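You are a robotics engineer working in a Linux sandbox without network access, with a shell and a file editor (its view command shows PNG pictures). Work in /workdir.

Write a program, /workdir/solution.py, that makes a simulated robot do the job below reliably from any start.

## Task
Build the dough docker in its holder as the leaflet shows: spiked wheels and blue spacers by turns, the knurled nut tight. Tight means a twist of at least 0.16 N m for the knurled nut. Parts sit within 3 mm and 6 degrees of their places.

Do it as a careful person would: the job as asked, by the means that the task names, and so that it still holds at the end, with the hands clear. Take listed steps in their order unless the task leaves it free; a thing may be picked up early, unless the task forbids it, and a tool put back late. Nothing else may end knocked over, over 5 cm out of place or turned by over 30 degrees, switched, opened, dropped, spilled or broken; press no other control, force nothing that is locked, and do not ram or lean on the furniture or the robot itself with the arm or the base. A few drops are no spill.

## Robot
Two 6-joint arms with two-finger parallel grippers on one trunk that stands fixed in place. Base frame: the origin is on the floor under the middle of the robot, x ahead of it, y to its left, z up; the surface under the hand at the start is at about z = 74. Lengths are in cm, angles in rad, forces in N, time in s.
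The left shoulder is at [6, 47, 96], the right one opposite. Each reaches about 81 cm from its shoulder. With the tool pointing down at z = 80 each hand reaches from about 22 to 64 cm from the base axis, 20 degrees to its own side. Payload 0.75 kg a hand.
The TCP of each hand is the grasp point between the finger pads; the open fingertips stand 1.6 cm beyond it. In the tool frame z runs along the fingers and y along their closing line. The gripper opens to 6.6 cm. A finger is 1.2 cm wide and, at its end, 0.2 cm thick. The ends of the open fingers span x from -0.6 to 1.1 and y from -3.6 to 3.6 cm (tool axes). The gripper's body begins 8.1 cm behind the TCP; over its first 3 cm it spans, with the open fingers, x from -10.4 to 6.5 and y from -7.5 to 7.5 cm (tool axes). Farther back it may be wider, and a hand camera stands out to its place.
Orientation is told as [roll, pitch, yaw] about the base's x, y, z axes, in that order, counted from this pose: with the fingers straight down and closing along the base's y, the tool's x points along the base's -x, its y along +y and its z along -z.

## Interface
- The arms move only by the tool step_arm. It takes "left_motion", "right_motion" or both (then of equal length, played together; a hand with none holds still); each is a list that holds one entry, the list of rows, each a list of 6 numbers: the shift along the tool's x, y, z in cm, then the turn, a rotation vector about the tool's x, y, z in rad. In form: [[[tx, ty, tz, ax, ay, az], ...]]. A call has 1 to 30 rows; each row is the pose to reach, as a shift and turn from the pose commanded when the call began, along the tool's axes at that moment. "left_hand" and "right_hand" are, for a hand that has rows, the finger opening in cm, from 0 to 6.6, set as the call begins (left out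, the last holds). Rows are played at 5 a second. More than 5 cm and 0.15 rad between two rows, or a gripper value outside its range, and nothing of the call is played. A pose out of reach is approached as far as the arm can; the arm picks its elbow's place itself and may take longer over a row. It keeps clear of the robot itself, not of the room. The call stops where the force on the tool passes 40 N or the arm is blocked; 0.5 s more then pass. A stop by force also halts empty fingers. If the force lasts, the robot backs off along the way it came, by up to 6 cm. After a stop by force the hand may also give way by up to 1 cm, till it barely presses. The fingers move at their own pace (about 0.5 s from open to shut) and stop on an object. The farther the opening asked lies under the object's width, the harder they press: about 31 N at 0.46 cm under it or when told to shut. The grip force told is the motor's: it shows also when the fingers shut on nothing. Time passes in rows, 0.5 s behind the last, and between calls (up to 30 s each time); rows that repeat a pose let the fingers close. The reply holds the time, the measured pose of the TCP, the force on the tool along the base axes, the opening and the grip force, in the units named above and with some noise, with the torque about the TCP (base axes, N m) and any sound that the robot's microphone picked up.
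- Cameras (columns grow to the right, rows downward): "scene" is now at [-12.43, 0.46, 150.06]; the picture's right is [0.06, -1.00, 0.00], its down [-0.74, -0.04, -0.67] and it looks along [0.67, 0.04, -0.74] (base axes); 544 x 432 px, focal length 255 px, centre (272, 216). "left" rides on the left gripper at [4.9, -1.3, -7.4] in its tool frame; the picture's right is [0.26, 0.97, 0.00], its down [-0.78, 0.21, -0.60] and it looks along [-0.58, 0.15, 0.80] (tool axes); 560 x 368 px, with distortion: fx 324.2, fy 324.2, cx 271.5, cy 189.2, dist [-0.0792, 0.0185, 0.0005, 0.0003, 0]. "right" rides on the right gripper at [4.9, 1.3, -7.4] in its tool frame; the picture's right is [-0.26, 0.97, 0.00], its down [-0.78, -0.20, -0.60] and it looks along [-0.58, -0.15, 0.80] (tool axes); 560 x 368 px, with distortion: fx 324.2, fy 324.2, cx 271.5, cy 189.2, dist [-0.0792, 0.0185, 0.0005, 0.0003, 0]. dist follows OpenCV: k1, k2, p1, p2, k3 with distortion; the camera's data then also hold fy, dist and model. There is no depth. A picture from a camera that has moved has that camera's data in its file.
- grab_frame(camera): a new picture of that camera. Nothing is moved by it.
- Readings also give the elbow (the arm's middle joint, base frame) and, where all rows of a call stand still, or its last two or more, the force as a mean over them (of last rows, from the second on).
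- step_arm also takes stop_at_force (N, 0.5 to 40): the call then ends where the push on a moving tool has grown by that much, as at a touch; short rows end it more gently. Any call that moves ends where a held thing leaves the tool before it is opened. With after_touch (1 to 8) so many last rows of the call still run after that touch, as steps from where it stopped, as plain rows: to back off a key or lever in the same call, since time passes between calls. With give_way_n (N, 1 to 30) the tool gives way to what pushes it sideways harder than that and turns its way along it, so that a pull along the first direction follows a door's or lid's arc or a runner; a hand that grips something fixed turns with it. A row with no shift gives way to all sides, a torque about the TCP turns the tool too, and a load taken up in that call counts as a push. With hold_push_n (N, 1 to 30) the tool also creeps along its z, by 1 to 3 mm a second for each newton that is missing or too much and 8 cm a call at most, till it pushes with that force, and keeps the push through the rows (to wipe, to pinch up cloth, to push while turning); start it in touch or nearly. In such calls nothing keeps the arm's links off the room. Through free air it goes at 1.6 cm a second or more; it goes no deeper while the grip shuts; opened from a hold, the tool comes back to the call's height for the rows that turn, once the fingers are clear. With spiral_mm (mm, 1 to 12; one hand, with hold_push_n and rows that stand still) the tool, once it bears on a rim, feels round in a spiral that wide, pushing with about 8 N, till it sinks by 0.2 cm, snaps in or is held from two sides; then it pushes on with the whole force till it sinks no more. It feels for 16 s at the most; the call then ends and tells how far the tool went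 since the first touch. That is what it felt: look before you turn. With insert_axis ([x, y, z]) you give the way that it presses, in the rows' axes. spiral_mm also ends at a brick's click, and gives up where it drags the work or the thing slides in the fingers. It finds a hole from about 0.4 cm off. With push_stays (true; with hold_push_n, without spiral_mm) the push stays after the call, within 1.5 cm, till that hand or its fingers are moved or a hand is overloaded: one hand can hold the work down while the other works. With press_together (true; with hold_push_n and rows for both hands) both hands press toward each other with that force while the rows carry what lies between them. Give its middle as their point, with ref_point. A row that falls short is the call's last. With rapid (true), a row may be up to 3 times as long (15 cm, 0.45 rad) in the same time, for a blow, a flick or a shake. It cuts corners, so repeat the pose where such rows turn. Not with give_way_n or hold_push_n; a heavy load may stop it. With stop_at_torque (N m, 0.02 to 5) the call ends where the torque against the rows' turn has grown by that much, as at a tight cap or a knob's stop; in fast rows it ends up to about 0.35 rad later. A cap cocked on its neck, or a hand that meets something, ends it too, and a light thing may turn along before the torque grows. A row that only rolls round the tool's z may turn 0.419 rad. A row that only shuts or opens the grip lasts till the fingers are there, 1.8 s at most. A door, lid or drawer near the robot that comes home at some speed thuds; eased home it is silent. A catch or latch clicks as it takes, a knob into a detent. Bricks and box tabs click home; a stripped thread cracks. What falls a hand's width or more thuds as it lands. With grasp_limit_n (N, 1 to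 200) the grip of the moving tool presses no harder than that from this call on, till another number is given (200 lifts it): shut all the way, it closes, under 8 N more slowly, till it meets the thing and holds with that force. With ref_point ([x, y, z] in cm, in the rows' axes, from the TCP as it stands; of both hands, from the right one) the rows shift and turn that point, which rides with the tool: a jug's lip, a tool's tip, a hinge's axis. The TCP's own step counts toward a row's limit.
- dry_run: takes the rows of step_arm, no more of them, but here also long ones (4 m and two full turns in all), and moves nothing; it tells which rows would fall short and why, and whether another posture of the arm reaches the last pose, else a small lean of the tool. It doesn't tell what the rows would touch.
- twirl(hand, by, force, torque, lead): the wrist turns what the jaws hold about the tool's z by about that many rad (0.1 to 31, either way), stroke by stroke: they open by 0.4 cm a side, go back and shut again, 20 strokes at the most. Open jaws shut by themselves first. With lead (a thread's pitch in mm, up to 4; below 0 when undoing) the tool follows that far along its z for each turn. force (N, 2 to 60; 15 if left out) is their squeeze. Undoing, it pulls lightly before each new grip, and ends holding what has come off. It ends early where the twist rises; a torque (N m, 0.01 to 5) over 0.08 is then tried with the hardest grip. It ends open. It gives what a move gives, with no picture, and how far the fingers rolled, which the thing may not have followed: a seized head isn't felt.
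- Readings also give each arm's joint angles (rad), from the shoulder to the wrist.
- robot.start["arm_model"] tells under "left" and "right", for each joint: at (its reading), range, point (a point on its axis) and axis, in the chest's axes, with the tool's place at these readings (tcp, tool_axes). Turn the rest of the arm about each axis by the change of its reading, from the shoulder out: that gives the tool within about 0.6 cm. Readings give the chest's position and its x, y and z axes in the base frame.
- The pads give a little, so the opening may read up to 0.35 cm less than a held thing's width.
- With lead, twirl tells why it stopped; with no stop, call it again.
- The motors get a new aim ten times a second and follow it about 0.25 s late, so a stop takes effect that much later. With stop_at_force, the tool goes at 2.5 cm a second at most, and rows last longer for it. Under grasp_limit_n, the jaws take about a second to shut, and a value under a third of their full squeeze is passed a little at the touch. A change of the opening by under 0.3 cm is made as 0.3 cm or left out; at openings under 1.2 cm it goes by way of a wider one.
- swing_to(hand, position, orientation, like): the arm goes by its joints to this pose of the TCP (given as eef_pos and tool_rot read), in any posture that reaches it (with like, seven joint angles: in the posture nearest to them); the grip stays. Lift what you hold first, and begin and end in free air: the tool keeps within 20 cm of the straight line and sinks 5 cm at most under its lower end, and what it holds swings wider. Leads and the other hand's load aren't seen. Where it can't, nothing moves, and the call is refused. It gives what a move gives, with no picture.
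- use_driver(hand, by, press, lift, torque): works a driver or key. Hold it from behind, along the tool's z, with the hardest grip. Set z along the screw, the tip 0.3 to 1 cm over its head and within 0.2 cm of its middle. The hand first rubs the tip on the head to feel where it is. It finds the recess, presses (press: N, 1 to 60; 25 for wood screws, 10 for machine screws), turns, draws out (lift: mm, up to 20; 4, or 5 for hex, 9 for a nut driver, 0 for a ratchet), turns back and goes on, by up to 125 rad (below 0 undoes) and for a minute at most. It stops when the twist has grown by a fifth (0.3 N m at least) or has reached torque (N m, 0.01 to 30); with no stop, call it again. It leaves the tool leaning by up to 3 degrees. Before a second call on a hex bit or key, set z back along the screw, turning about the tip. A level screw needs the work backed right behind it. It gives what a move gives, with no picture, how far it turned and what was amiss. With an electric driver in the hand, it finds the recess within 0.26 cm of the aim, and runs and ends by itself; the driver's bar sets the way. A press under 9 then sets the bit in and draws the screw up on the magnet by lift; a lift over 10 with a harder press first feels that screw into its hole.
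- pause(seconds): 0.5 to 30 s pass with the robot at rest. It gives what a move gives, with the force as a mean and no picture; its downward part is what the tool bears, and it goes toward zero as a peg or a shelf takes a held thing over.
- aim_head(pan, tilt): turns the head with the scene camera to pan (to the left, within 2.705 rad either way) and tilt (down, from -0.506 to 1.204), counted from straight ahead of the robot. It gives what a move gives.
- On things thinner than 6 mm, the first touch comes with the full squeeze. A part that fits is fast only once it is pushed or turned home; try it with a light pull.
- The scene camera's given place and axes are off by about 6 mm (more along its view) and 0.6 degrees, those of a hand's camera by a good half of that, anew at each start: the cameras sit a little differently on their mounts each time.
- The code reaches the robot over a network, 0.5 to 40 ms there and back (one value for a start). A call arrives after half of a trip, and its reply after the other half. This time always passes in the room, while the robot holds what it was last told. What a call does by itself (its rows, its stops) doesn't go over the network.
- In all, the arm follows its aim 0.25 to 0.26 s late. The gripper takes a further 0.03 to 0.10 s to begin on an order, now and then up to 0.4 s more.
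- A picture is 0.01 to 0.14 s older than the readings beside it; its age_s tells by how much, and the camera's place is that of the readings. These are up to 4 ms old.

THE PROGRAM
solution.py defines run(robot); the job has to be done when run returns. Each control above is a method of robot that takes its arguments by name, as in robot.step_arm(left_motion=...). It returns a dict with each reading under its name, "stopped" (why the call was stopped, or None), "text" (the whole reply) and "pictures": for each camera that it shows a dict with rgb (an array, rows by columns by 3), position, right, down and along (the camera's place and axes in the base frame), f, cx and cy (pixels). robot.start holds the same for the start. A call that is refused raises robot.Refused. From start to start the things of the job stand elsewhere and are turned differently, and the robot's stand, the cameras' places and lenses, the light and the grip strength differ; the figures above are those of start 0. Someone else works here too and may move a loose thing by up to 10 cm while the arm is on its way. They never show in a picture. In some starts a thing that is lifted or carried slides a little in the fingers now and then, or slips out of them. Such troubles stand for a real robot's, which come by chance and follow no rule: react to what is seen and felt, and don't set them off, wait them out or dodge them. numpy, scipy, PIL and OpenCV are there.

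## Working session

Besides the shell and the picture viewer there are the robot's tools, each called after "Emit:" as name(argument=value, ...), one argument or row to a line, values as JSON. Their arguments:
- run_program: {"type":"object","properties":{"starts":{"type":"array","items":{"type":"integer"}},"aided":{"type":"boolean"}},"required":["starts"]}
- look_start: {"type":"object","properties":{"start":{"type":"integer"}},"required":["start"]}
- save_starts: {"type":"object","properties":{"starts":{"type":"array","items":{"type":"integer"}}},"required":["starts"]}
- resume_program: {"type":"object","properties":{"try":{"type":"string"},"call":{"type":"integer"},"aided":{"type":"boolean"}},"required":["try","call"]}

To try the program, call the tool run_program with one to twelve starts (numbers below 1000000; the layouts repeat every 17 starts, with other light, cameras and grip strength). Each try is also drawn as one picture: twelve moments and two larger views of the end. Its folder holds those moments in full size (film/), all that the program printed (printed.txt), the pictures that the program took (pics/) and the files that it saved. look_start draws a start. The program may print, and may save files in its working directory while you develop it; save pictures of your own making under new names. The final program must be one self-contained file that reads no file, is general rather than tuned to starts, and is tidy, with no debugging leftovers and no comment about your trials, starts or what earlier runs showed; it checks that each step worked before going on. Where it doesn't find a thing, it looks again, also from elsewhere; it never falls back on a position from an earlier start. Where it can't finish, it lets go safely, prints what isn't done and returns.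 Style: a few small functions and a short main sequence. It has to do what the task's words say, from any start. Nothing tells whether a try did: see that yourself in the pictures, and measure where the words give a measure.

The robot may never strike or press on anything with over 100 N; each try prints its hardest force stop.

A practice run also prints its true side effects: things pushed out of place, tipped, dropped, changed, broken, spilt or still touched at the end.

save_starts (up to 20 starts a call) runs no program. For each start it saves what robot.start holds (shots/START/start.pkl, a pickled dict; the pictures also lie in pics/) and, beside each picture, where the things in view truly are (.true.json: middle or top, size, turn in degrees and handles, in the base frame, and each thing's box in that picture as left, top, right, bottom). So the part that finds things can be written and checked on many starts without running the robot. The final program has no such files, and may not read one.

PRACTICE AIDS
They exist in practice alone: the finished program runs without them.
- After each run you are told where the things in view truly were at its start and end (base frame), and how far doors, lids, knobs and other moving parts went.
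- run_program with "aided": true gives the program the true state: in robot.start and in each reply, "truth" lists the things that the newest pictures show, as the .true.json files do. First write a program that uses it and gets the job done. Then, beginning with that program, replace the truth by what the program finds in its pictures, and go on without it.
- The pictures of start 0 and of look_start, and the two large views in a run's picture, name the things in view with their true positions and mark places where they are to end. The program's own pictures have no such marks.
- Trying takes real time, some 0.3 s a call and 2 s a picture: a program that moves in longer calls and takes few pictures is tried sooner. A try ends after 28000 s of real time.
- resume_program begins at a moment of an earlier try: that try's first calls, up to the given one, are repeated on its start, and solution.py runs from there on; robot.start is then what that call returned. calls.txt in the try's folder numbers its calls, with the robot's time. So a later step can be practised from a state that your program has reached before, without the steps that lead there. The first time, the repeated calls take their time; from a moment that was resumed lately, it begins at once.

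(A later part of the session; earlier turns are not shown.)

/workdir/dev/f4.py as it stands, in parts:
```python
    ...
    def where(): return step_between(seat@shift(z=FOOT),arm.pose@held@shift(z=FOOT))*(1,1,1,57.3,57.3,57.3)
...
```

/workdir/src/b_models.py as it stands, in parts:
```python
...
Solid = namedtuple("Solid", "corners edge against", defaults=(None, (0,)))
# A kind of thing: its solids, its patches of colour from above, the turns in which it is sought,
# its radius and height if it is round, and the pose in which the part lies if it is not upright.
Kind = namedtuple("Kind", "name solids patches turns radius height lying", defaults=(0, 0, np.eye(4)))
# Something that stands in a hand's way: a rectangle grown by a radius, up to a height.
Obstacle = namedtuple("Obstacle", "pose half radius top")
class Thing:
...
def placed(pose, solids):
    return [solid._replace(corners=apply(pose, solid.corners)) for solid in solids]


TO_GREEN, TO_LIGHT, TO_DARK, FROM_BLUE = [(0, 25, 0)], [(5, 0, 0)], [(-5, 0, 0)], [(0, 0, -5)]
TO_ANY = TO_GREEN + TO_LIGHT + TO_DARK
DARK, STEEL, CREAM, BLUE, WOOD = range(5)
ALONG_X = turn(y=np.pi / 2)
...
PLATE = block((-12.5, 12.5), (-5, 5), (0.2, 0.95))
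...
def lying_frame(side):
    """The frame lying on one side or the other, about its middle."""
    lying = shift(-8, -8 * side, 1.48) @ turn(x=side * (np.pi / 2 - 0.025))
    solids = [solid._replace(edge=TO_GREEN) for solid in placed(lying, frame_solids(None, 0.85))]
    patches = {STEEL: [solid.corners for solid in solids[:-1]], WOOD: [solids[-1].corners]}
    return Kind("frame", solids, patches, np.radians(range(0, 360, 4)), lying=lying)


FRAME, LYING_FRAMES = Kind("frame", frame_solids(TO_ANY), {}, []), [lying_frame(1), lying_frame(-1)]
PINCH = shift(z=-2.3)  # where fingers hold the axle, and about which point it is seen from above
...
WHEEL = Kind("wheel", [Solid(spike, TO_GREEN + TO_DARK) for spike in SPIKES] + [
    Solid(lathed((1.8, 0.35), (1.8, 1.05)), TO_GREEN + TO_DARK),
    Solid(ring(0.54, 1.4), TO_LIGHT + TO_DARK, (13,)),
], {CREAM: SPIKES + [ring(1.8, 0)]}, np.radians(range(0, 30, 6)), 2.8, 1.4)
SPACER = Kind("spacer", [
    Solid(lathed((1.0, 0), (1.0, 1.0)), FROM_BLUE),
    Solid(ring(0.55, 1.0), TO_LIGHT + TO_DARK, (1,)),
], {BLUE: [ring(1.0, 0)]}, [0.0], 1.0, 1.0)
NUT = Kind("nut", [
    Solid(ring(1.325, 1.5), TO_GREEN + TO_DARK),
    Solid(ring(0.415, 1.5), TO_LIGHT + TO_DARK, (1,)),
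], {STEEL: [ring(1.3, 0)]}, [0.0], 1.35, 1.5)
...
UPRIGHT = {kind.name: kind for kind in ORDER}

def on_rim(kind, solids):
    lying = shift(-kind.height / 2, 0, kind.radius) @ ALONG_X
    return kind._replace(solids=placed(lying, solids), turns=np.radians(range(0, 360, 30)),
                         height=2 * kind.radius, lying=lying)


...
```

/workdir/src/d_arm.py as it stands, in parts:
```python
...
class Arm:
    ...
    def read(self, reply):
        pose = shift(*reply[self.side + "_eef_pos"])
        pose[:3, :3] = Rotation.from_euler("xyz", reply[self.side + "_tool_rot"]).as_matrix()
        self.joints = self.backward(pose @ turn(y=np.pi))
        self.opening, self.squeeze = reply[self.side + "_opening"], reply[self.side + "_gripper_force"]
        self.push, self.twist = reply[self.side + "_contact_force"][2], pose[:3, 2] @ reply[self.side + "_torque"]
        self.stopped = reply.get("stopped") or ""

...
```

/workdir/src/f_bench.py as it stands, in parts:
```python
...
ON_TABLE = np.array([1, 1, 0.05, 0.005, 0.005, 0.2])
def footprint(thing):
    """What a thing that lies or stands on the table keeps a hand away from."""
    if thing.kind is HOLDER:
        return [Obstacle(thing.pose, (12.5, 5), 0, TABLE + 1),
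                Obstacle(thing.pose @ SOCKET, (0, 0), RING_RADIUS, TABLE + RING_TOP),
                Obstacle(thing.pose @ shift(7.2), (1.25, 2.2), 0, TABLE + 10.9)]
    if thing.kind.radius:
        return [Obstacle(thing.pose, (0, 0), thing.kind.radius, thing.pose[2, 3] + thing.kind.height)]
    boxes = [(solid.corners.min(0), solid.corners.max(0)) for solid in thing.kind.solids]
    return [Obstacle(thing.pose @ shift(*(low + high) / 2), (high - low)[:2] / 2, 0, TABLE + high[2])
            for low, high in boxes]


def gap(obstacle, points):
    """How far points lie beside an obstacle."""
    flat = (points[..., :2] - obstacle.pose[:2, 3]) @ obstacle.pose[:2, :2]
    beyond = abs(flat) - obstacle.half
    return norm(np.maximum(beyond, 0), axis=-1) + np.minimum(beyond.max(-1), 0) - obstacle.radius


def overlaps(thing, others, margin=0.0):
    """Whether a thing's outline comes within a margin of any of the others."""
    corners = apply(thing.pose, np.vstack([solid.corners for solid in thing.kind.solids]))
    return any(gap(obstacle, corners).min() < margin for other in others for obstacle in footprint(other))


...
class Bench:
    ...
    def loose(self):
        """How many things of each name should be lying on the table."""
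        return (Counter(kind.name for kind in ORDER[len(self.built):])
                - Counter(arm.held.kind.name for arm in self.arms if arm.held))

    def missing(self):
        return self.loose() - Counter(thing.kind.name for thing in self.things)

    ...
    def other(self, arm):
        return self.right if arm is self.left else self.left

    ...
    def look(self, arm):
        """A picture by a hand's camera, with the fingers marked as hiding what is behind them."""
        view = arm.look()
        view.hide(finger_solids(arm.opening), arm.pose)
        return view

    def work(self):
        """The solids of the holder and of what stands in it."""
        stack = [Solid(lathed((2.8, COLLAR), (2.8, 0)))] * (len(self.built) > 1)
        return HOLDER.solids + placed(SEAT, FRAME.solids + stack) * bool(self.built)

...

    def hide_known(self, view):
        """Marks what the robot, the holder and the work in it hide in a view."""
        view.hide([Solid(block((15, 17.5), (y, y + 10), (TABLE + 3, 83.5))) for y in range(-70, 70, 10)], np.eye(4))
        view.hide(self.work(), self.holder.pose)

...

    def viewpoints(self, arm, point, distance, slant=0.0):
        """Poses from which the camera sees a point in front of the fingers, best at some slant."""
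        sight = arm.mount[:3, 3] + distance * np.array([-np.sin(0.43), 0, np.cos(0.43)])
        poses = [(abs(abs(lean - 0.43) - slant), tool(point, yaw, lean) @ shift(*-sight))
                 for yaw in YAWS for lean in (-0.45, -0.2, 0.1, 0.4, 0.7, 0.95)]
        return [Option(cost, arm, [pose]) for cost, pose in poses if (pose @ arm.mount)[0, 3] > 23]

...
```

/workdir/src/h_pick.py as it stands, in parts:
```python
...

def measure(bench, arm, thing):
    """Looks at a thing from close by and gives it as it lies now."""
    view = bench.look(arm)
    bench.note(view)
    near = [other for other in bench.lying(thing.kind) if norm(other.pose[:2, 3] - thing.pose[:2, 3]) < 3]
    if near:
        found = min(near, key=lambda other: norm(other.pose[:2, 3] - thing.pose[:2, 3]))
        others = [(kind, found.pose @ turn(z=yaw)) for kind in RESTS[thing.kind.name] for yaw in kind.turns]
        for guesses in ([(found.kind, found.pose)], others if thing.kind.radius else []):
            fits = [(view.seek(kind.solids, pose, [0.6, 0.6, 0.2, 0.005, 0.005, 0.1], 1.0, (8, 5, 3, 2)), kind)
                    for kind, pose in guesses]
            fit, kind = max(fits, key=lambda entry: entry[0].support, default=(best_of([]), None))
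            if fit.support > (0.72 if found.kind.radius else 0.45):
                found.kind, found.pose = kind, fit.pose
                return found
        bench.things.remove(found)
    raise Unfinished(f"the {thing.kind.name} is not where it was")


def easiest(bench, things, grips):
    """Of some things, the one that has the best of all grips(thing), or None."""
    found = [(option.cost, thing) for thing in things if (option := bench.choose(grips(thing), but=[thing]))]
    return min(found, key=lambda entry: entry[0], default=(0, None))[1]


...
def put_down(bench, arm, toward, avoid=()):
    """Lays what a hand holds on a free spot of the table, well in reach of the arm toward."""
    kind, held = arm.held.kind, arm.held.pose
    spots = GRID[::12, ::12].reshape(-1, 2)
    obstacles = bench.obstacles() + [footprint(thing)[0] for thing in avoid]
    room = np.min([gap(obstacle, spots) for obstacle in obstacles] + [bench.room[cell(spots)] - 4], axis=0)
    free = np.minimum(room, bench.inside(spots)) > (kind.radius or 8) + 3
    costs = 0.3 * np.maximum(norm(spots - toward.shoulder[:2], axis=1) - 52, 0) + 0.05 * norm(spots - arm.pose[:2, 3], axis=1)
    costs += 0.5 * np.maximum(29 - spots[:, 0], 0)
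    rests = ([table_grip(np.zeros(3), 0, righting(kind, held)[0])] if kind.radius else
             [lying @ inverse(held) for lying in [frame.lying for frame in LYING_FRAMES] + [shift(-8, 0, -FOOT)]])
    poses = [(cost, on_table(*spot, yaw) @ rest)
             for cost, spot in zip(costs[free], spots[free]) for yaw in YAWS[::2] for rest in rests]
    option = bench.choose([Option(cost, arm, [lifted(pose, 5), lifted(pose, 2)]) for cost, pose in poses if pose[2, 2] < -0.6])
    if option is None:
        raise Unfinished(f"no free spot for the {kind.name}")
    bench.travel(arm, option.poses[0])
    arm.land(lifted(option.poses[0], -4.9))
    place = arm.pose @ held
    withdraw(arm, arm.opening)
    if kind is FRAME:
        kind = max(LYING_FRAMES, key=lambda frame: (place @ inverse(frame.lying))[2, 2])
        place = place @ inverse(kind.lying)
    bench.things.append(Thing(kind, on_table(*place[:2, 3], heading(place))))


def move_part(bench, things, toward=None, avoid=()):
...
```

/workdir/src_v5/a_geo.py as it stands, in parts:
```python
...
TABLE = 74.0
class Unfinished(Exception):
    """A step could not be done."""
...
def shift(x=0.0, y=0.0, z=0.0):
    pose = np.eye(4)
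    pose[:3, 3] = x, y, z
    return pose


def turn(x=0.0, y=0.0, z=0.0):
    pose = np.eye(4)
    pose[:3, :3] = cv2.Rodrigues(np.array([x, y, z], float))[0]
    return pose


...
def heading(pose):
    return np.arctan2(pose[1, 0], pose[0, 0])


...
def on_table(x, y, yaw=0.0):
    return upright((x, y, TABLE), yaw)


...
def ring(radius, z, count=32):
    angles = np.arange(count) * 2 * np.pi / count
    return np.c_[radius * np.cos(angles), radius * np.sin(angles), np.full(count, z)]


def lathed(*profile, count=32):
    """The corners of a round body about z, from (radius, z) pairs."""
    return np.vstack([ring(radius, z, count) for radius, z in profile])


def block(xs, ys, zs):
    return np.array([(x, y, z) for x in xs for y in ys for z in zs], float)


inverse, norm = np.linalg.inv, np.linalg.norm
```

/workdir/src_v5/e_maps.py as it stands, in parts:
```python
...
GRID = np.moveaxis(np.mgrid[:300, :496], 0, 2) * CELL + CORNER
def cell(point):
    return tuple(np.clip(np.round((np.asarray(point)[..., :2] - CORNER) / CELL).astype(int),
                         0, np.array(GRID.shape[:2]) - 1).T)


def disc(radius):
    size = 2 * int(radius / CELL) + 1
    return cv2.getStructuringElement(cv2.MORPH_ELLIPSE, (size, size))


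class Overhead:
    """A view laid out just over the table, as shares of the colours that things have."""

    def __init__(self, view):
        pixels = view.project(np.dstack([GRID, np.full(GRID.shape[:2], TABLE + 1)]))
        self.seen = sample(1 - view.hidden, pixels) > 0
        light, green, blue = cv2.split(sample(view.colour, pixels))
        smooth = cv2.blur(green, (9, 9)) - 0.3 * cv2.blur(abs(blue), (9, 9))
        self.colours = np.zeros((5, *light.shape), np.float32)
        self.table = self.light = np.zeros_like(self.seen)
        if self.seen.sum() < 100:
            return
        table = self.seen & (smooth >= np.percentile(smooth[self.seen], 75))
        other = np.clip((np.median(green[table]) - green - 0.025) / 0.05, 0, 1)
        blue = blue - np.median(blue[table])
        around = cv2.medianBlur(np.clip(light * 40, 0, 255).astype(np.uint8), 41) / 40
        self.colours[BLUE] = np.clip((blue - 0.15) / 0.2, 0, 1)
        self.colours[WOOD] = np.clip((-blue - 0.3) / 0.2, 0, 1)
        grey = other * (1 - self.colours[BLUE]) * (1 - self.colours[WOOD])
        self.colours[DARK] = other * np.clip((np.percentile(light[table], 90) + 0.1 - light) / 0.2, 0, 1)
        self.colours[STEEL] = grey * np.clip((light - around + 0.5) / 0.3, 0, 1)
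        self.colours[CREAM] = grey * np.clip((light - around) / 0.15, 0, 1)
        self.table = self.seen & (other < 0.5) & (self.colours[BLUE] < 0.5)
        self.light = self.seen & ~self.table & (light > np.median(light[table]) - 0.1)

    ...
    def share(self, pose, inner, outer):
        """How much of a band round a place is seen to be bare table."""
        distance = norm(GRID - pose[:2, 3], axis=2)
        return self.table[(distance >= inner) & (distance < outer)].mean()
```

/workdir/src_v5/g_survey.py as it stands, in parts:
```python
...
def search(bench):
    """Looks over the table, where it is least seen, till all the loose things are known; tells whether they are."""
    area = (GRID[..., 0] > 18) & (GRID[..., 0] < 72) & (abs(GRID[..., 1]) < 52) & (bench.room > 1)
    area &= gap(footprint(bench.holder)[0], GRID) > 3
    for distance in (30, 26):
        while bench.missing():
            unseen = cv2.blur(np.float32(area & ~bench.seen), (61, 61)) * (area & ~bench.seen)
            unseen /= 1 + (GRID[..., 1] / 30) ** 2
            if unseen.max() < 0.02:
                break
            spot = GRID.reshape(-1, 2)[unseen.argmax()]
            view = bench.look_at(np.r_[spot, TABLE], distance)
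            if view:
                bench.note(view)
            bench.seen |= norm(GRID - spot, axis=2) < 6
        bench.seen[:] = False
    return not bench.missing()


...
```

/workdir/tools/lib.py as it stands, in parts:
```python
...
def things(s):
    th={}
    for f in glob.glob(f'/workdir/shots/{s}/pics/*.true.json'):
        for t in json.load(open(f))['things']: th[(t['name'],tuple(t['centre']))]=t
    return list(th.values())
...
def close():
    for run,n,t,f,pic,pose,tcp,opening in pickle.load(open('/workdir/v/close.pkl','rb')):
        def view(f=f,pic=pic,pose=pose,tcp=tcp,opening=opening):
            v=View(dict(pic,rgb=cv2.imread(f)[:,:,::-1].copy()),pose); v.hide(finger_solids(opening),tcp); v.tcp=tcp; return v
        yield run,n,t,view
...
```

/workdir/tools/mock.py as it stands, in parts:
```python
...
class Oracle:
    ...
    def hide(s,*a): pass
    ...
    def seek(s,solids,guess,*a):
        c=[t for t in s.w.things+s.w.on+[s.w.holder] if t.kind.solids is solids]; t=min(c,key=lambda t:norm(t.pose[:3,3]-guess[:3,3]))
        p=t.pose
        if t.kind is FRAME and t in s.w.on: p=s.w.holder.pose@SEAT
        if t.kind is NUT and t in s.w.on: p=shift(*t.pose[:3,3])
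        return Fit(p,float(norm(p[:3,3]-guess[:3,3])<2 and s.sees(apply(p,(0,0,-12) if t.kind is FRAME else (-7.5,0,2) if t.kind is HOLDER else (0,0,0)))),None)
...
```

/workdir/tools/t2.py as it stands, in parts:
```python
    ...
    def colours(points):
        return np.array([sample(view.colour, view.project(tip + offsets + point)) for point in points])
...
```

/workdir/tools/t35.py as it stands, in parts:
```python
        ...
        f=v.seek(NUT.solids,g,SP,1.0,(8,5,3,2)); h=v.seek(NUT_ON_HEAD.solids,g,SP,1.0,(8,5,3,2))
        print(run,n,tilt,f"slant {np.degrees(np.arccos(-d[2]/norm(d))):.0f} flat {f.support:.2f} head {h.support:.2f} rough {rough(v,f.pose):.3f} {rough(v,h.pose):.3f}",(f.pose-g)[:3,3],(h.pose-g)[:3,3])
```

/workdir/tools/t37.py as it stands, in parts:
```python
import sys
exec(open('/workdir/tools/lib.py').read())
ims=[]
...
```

View /workdir/v/a.png

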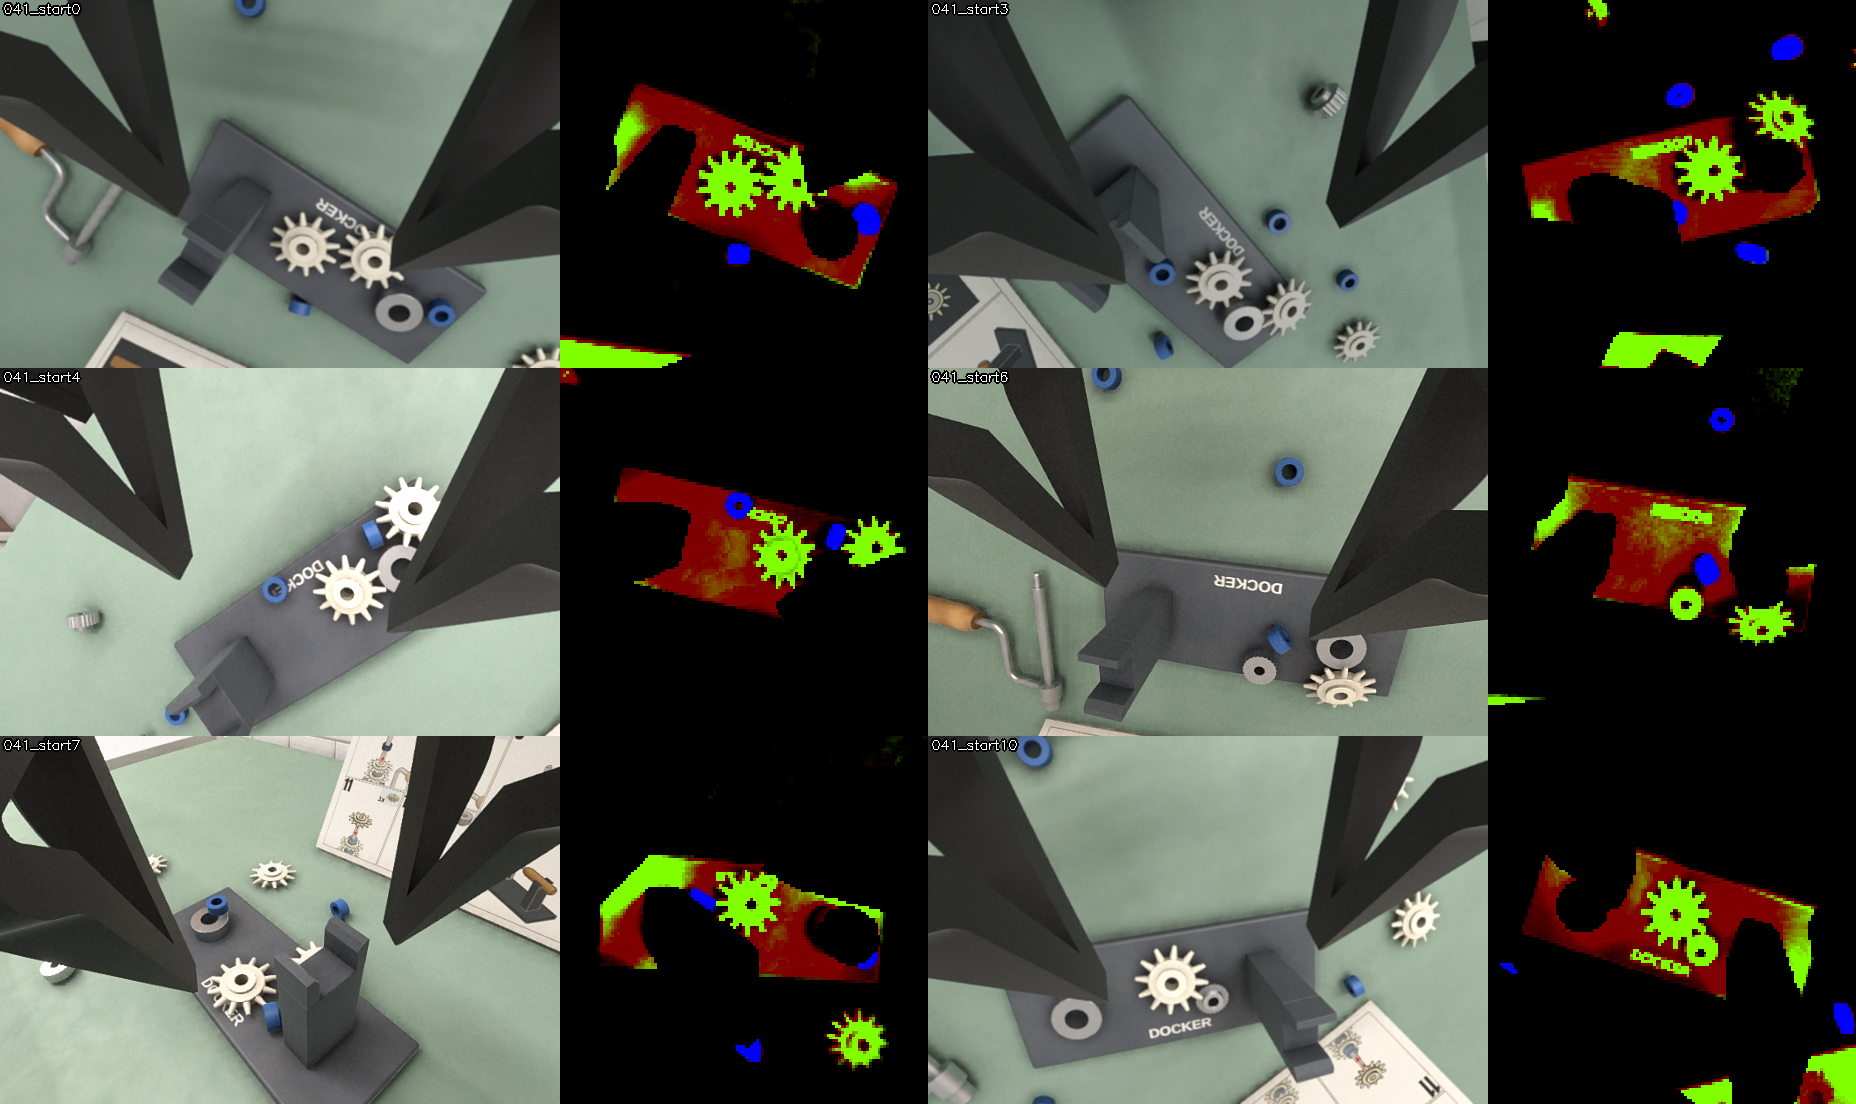

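```bash
cd /workdir && python3 - <<'EOF'
def sub(f,a,b):
    s=open(f).read(); assert s.count(a)==1,(f,a,s.count(a)); open(f,'w').write(s.replace(a,b))
def between(f,a,b,new):
    s=open(f).read(); i=s.index(a); j=s.index(b,i); open(f,'w').write(s[:i]+new+s[j:])
between('src/b_models.py','# A kind of thing:','# Something that stands','''# A kind of thing: its solids, its patches of colour from above, the turns in which it is sought,
# its radius and height if it is round, the pose in which it lies, and the support that a fit needs.
Kind = namedtuple("Kind", "name solids patches turns radius height lying least", defaults=(0, 0, np.eye(4), 0.7))
''')
sub('src/b_models.py','lying=lying)\n\n\nFRAME,','lying=lying, least=0.5)\n\n\nFRAME,')
between('src/b_models.py','def on_rim','\nTIP =','''def on_rim(kind, solids, least):
    lying = shift(-kind.height / 2, 0, kind.radius) @ ALONG_X
    return kind._replace(solids=placed(lying, solids), turns=np.radians(range(0, 360, 30)),
                         height=2 * kind.radius, lying=lying, least=least)


NUT_ON_RIM = on_rim(NUT, [Solid(lathed((0.85, 0), (0.85, 0.5)), TO_ANY),
                          Solid(lathed((1.35, 0.5), (1.35, 1.5)), TO_ANY)], 0.52)
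NUT_ON_HEAD = NUT._replace(lying=shift(z=NUT.height) @ turn(x=np.pi), least=0.49, solids=[
    Solid(ring(1.325, 1.0), TO_GREEN + TO_DARK),
    Solid(lathed((0.85, 1.0), (0.85, 1.5)), TO_LIGHT + TO_DARK, (0, 1)),
    Solid(ring(0.415, 1.5), TO_LIGHT + TO_DARK, (2,))])
# The ways in which each thing may come to lie.
RESTS = {"frame": LYING_FRAMES, "wheel": [WHEEL], "spacer": [SPACER, on_rim(SPACER, SPACER.solids[:1], 0.7)],
         "nut": [NUT, NUT_ON_HEAD, NUT_ON_RIM]}
''')
sub('src/e_maps.py','''    """A view laid out just over the table, as shares of the colours that things have."""

    def __init__(self, view):''','''    """A view laid out just over the table, as shares of the colours that things have.

    Where the holder's plate is known to be, its dark top counts as bare table.
    """

    def __init__(self, view, plate=False):''')
sub('src/e_maps.py','''        self.colours[STEEL] = grey * np.clip((light - around + 0.5) / 0.3, 0, 1)
        self.colours[CREAM] = grey * np.clip((light - around) / 0.15, 0, 1)
        self.table = self.seen & (other < 0.5) & (self.colours[BLUE] < 0.5)
''','''        self.colours[CREAM] = cream = grey * np.clip((light - around) / 0.15, 0, 1)
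        self.colours[STEEL] = np.where(plate, cream, grey * np.clip((light - around + 0.5) / 0.3, 0, 1))
        self.table = self.seen & (np.where(plate, cream, other) < 0.5) & (self.colours[BLUE] < 0.5)
''')
sub('src/f_bench.py','Obstacle(thing.pose, (12.5, 5), 0, TABLE + 1)','Obstacle(thing.pose, (12.5, 5), 0, TABLE + 0.7)')
between('src/f_bench.py','    def hide_known','    def viewpoints','''    def enter(self, view, overhead, thing, score):
        """Enters a thing whose outline is seen, or a missing one by its colour alone; tells whether it did."""
        kind, point = thing.kind, thing.pose[:3, 3]
        if gap(footprint(self.holder)[0], point) < 0:
            ray = view.pose[:3, 3] - point
            thing.pose = shift(*ray * PLATE[:, 2].max() / ray[2]) @ thing.pose
        fit = view.fit(kind.solids, thing.pose, ON_TABLE, (5, 3, 2))
        same = [old for old in self.lying(kind) if not kind.radius or overlaps(old, [thing], 0.5)]
        alone = overhead.share(thing.pose, kind.radius + 0.8, kind.radius + 1.4) > 0.9
        if fit.support > kind.least + 0.05 * (not kind.radius):
            thing.pose = fit.pose
        elif same or not self.missing()[kind.name] or not (alone if kind is NUT else kind is SPACER or score > 0.55):
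            return False
        self.things = [old for old in self.things if old not in same] + [thing]
        return True

    def note(self, view):
        """Enters the loose things that a view shows, and drops those that have left their place."""
        view.hide([Solid(block((15, 17.5), (y, y + 10), (TABLE + 3, 83.5))) for y in range(-70, 70, 10)], np.eye(4))
        view.hide(self.work()[1:], self.holder.pose)
        overhead, found = Overhead(view, gap(footprint(self.holder)[0], GRID) < 0.4), []
        self.things = [old for old in self.things if overhead.share(old.pose, 0, (old.kind.radius or 4) + 1) < 0.97]
        for group in [LYING_FRAMES] * ("frame" in self.loose()) + [[WHEEL], [SPACER], [NUT]]:
            matches = [(score, Thing(kind, pose)) for kind in group for score, pose in overhead.matches(kind, 0.3)[:9]]
            for score, thing in sorted(matches, key=lambda match: -match[0]):
                if (self.room[cell(thing.pose[:3, 3])] > 1 and not overlaps(thing, found, -0.3)
                        and self.enter(view, overhead, thing, score)):
                    found.append(thing)
        self.bare[overhead.seen] = overhead.table[overhead.seen]
        self.seen |= cv2.erode(np.uint8(overhead.seen), disc(2)) > 0

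''')
sub('src/g_survey.py','''    area &= gap(footprint(bench.holder)[0], GRID) > 3
''','')
between('src/h_pick.py','def measure','def easiest','''def refit(view, thing):
    """Fits a thing as it was known to lie, else in every other way and leaning; tells whether that succeeded."""
    kinds = RESTS[thing.kind.name]
    alike = [(kind, thing.pose, 0.005) for kind in kinds if kind.height == thing.kind.height]
    others = [(kind, thing.pose @ turn(z=yaw), 0.1) for kind in kinds if kind.radius for yaw in kind.turns]
    for guesses in (alike, others):
        fits = [(view.seek(kind.solids, pose, [0.6, 0.6, 0.2, tilt, tilt, 0.1], 1.0, (8, 5, 3, 2)), kind)
                for kind, pose, tilt in guesses]
        if good := [(fit.support / kind.least, kind, fit.pose) for fit, kind in fits if fit.support > kind.least]:
            _, thing.kind, thing.pose = max(good, key=lambda entry: entry[0])
            return True
    return False


def measure(bench, arm, thing):
    """Looks at a thing from close by and gives it as it lies now."""
    def distance(other):
        return norm(other.pose[:2, 3] - thing.pose[:2, 3])

    view = bench.look(arm)
    bench.note(view)
    found = min(bench.lying(thing.kind), key=distance, default=None)
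    if found and distance(found) < 3:
        if refit(view, found):
            return found
        bench.things.remove(found)
    raise Unfinished(f"the {thing.kind.name} is not where it was")


''')
sub('src/h_pick.py','''    if kind is FRAME:
        kind = max(LYING_FRAMES, key=lambda frame: (place @ inverse(frame.lying))[2, 2])
        place = place @ inverse(kind.lying)
''','''    if kind is FRAME:
        kind = max(LYING_FRAMES, key=lambda frame: (place @ inverse(frame.lying))[2, 2])
    elif kind is NUT and abs(place[2, 2]) < 0.4:
        kind = NUT_ON_RIM
    place = place @ inverse(kind.lying)
''')
EOF
cat > tools/t38.py <<'EOF'
# refit on the close views, starting from a flat thing with a small error
import sys
exec(open('/workdir/tools/lib.py').read())
rng=np.random.default_rng(0); part=int(sys.argv[1])
for k,(run,n,t,view) in enumerate(close()):
    if k%2!=part: continue
    v=view(); d=np.array(t['centre'])-v.pose[:3,3]; K=UPRIGHT[t['name'].split()[-1]]
    th=Thing(K,on_table(*(t['centre'][:2]+rng.normal(0,.3,2)))); t0=time.time(); ok=refit(v,th); idx=[k is th.kind for k in RESTS[K.name]].index(True)
    want={0:0,180:1 if K is NUT else 0,90:2 if K is NUT else 1}[t['tilt']]
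    if not ok or idx!=want or t['tilt']==90: print(run,n,K.name,t['tilt'],f"slant {np.degrees(np.arccos(-d[2]/norm(d))):.0f}",ok,idx,'OK' if ok and idx==want else 'BAD',f"{v.fit(th.kind.solids,th.pose,[.01]*6,(2,)).support:.2f}",th.pose[:3,3]-t['centre'],f"head {np.degrees(heading(th.pose)):.0f} true {t['yaw']} tilt {np.degrees(np.arccos(th.pose[2,2])):.0f} cpu {time.time()-t0:.1f}")
EOF
python3 tools/t38.py 0 > v/0.txt & python3 tools/t38.py 1 > v/1.txt; wait; sort -V v/0.txt v/1.txt
```

```text
040_start24 326 nut 90 slant 11 True 2 OK 0.93 [-0.23 -0.04 -1.43] head 82 true -8.0 tilt 1 cpu 3.6
040_start24 333 nut 90 slant 18 True 2 OK 0.59 [-0.12  0.43 -1.36] head -97 true -8.0 tilt 1 cpu 3.9
040_start24 340 nut 90 slant 17 True 2 OK 0.79 [-0.22  0.01 -1.48] head 83 true -8.0 tilt 1 cpu 3.6
040_start24 347 nut 90 slant 42 True 2 OK 0.70 [-0.22 -0.03 -1.37] head 83 true -8.0 tilt 2 cpu 3.7
040_start24 353 nut 90 slant 6 True 2 OK 0.94 [-0.18 -0.02 -1.3 ] head 82 true -8.0 tilt 1 cpu 3.6
040_start24 364 nut 90 slant 10 True 2 OK 0.85 [-0.19  0.03 -1.24] head 79 true -11.0 tilt 1 cpu 3.9
041_start0 41 nut 90 slant 72 True 2 OK 0.90 [ 0.1  -0.16 -1.34] head -33 true 57.0 tilt 0 cpu 3.2
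041_start0 48 nut 90 slant 74 True 2 OK 0.86 [-0.25  0.06 -1.49] head -34 true 57.0 tilt 1 cpu 3.0
041_start0 50 nut 90 slant 74 True 2 OK 0.91 [-0.27  0.03 -1.52] head -33 true 57.0 tilt 3 cpu 3.0
041_start0 96 nut 90 slant 18 True 2 OK 0.63 [ 0.42 -0.06 -1.17] head -31 true -120.0 tilt 8 cpu 3.5
041_start0 103 nut 90 slant 22 True 2 OK 0.62 [ 0.16  0.18 -1.14] head -29 true -120.0 tilt 2 cpu 3.6
041_start0 105 nut 90 slant 73 True 2 OK 0.92 [ 0.02 -0.14 -1.59] head 151 true -120.0 tilt 1 cpu 3.1
041_start3 39 nut 90 slant 70 True 2 OK 0.80 [ 0.39  0.11 -1.49] head -31 true -120.0 tilt 1 cpu 3.8
041_start3 45 nut 90 slant 71 True 2 OK 0.93 [ 0.27  0.38 -1.48] head -31 true -120.0 tilt 2 cpu 3.3
041_start3 47 nut 90 slant 18 True 2 OK 0.67 [ 0.48  0.09 -1.54] head -31 true -120.0 tilt 5 cpu 3.9
041_start3 53 nut 90 slant 22 True 2 OK 0.54 [ 1.14 -0.32 -1.28] head 147 true -120.0 tilt 6 cpu 3.8
041_start3 55 nut 90 slant 71 True 2 OK 0.73 [ 0.42  0.04 -1.47] head -30 true -120.0 tilt 1 cpu 3.8
041_start3 99 nut 90 slant 23 True 2 OK 0.56 [ 0.06  0.32 -2.13] head 120 true 30.0 tilt 1 cpu 3.5
041_start3 101 nut 90 slant 17 True 2 OK 0.59 [ 0.46 -0.02 -1.41] head 119 true 30.0 tilt 8 cpu 3.3
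041_start4 77 nut 90 slant 41 True 2 OK 0.68 [ 0.32  0.53 -1.56] head -27 true -116.0 tilt 5 cpu 3.5
041_start4 79 nut 90 slant 43 True 2 OK 0.80 [ 0.19  0.53 -1.59] head -26 true -116.0 tilt 5 cpu 3.7
041_start4 81 nut 90 slant 15 True 2 OK 0.76 [ 0.6   0.29 -1.73] head 154 true -116.0 tilt 1 cpu 3.4
041_start4 83 nut 90 slant 7 True 2 OK 0.92 [ 0.67  0.23 -1.49] head 154 true -116.0 tilt 1 cpu 3.4
041_start4 85 nut 90 slant 43 True 2 OK 0.69 [ 0.57  0.33 -1.56] head 154 true -116.0 tilt 2 cpu 3.5
041_start4 87 nut 90 slant 75 True 2 OK 0.95 [ 0.18  0.64 -1.38] head -27 true -116.0 tilt 2 cpu 3.5
041_start4 104 nut 90 slant 70 True 2 OK 0.61 [ 0.46 -0.1  -1.24] head -121 true -54.0 tilt 7 cpu 3.4
041_start4 275 nut 90 slant 26 False 0 BAD 0.15 [-0.   -0.45 -1.4 ] head 0 true -134.0 tilt 0 cpu 3.3
041_start4 440 nut 90 slant 1 True 2 OK 0.78 [ 0.69  0.19 -1.27] head 137 true -134.0 tilt 1 cpu 3.3
041_start4 442 nut 90 slant 14 False 0 BAD 0.16 [ 0.09 -0.03 -1.4 ] head 0 true -134.0 tilt 0 cpu 3.5
041_start6 39 nut 90 slant 12 True 2 OK 0.73 [ 0.31 -0.32 -1.46] head 120 true 29.0 tilt 2 cpu 3.9
041_start6 45 nut 90 slant 72 True 2 OK 0.91 [ 0.18 -0.11 -1.58] head 121 true 29.0 tilt 1 cpu 3.0
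041_start6 47 nut 90 slant 17 True 2 OK 0.58 [ 0.13  0.24 -1.53] head -62 true 29.0 tilt 4 cpu 3.9
041_start6 53 nut 90 slant 72 True 2 OK 0.87 [ 0.24 -0.14 -1.6 ] head 121 true 29.0 tilt 1 cpu 3.0
041_start6 56 nut 90 slant 73 True 2 OK 0.82 [ 0.2   0.06 -1.55] head -60 true 29.0 tilt 1 cpu 3.5
041_start6 103 nut 90 slant 19 True 2 OK 0.71 [ 0.29  0.18 -1.47] head 0 true 89.0 tilt 1 cpu 3.7
041_start6 105 nut 90 slant 18 True 2 OK 0.68 [ 0.67  0.28 -1.74] head 180 true 89.0 tilt 2 cpu 3.9
041_start6 111 nut 90 slant 23 True 2 OK 0.58 [ 0.21  0.39 -1.22] head 1 true 89.0 tilt 4 cpu 3.8
041_start6 117 nut 90 slant 23 True 2 OK 0.79 [ 0.23  0.18 -1.89] head 1 true 89.0 tilt 2 cpu 3.7
041_start6 119 nut 90 slant 18 True 2 OK 0.38 [ 0.27  0.29 -1.47] head 179 true 89.0 tilt 7 cpu 3.6
041_start7 41 nut 90 slant 13 True 2 OK 0.65 [-0.28 -0.07 -1.51] head 61 true -31.0 tilt 2 cpu 3.7
041_start7 48 nut 90 slant 72 True 2 OK 0.77 [-0.44 -0.18 -1.48] head 61 true -31.0 tilt 1 cpu 3.7
041_start7 50 nut 90 slant 19 True 2 OK 0.57 [-0.22  0.03 -1.35] head 60 true -31.0 tilt 4 cpu 3.8
041_start7 94 nut 90 slant 22 True 2 OK 0.85 [-0.06  0.3  -1.29] head 60 true -30.0 tilt 2 cpu 3.6
041_start7 96 nut 90 slant 17 True 2 OK 0.63 [ 0.12  0.76 -1.39] head -123 true -30.0 tilt 7 cpu 3.7
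041_start7 166 spacer 90 slant 17 False 0 BAD 0.08 [-0.08  0.49 -2.1 ] head 0 true 58.0 tilt 0 cpu 1.0
041_start9 51 nut 90 slant 73 True 2 OK 0.89 [ 0.62  0.41 -1.4 ] head -59 true 32.0 tilt 2 cpu 3.5
041_start9 53 nut 90 slant 16 False 0 BAD 0.05 [-0.14  0.18 -1.3 ] head 0 true 32.0 tilt 0 cpu 3.1
041_start10 39 nut 90 slant 72 True 2 OK 0.82 [-0.2   0.31 -1.4 ] head -60 true -151.0 tilt 1 cpu 3.2
041_start10 42 nut 90 slant 74 True 2 OK 0.85 [-0.2   0.15 -1.48] head 121 true -151.0 tilt 2 cpu 3.2
041_start10 86 nut 90 slant 43 True 2 OK 0.88 [ 0.4  -0.32 -1.37] head 122 true -150.0 tilt 1 cpu 3.2
041_start10 88 nut 90 slant 63 True 2 OK 0.79 [ 0.21 -0.   -1.41] head -59 true -150.0 tilt 2 cpu 3.3
041_start11 41 nut 90 slant 16 True 2 OK 0.87 [-0.42 -0.3  -1.53] head 120 true -150.0 tilt 0 cpu 3.8
041_start11 43 nut 90 slant 17 True 2 OK 0.63 [-0.6  -0.02 -1.38] head 119 true -150.0 tilt 10 cpu 3.4
041_start11 213 spacer 0 slant 46 False 0 BAD 0.00 [-0.17 -0.31 -1.7 ] head 0 true -24.0 tilt 0 cpu 0.3
041_start11 231 spacer 0 slant 17 False 0 BAD 0.14 [-0.31  0.08 -1.7 ] head 0 true -24.0 tilt 0 cpu 0.6
```

```bash
cd /workdir && ls && wc -l src/*.py && ls runs | tail -5 && ls dev tools
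```

```text
dev
pics
runs
shots
solution.py
src
src_old
src_v1
src_v2
src_v3
src_v4
src_v5
start0
tools
trace.txt
v
   91 src/a_geo.py
  114 src/b_models.py
  129 src/c_view.py
  204 src/d_arm.py
   72 src/e_maps.py
  305 src/f_bench.py
   88 src/g_survey.py
  149 src/h_pick.py
  106 src/i_holder.py
   59 src/j_tip.py
  130 src/k_frame.py
   90 src/l_thread.py
   97 src/m_nut.py
   54 src/n_main.py
 1688 total
041_start3
041_start4
041_start6
041_start7
041_start9
dev:
all.py
d1.py
drops.py
e1.py
e10.py
e11.py
e2.py
e3.py
e4.py
e5.py
e6.py
e7.py
e8.py
e9.py
f1.py
f2.py
f3.py
f4.py
harness.py

tools:
base0.py
base1.py
build.py
calls.py
dbg.py
kin.py
lib.py
m.py
mock.py
moves.py
p.sh
see.py
see2.py
spir.py
t1.py
t10.py
t11.py
t12.py
t13.py
t14.py
t15.py
t16.py
t17.py
t18.py
t19.py
t2.py
t20.py
t21.py
t22.py
t23.py
t24.py
t25.py
t26.py
t3.py
t30.py
t31.py
t32.py
t33.py
t34.py
t35.py
t36.py
t37.py
t38.py
t4.py
t5.py
t6.py
t7.py
t8.py
t9.py
tipdata.py
tiplib.py
tips.py
vis0.py
```

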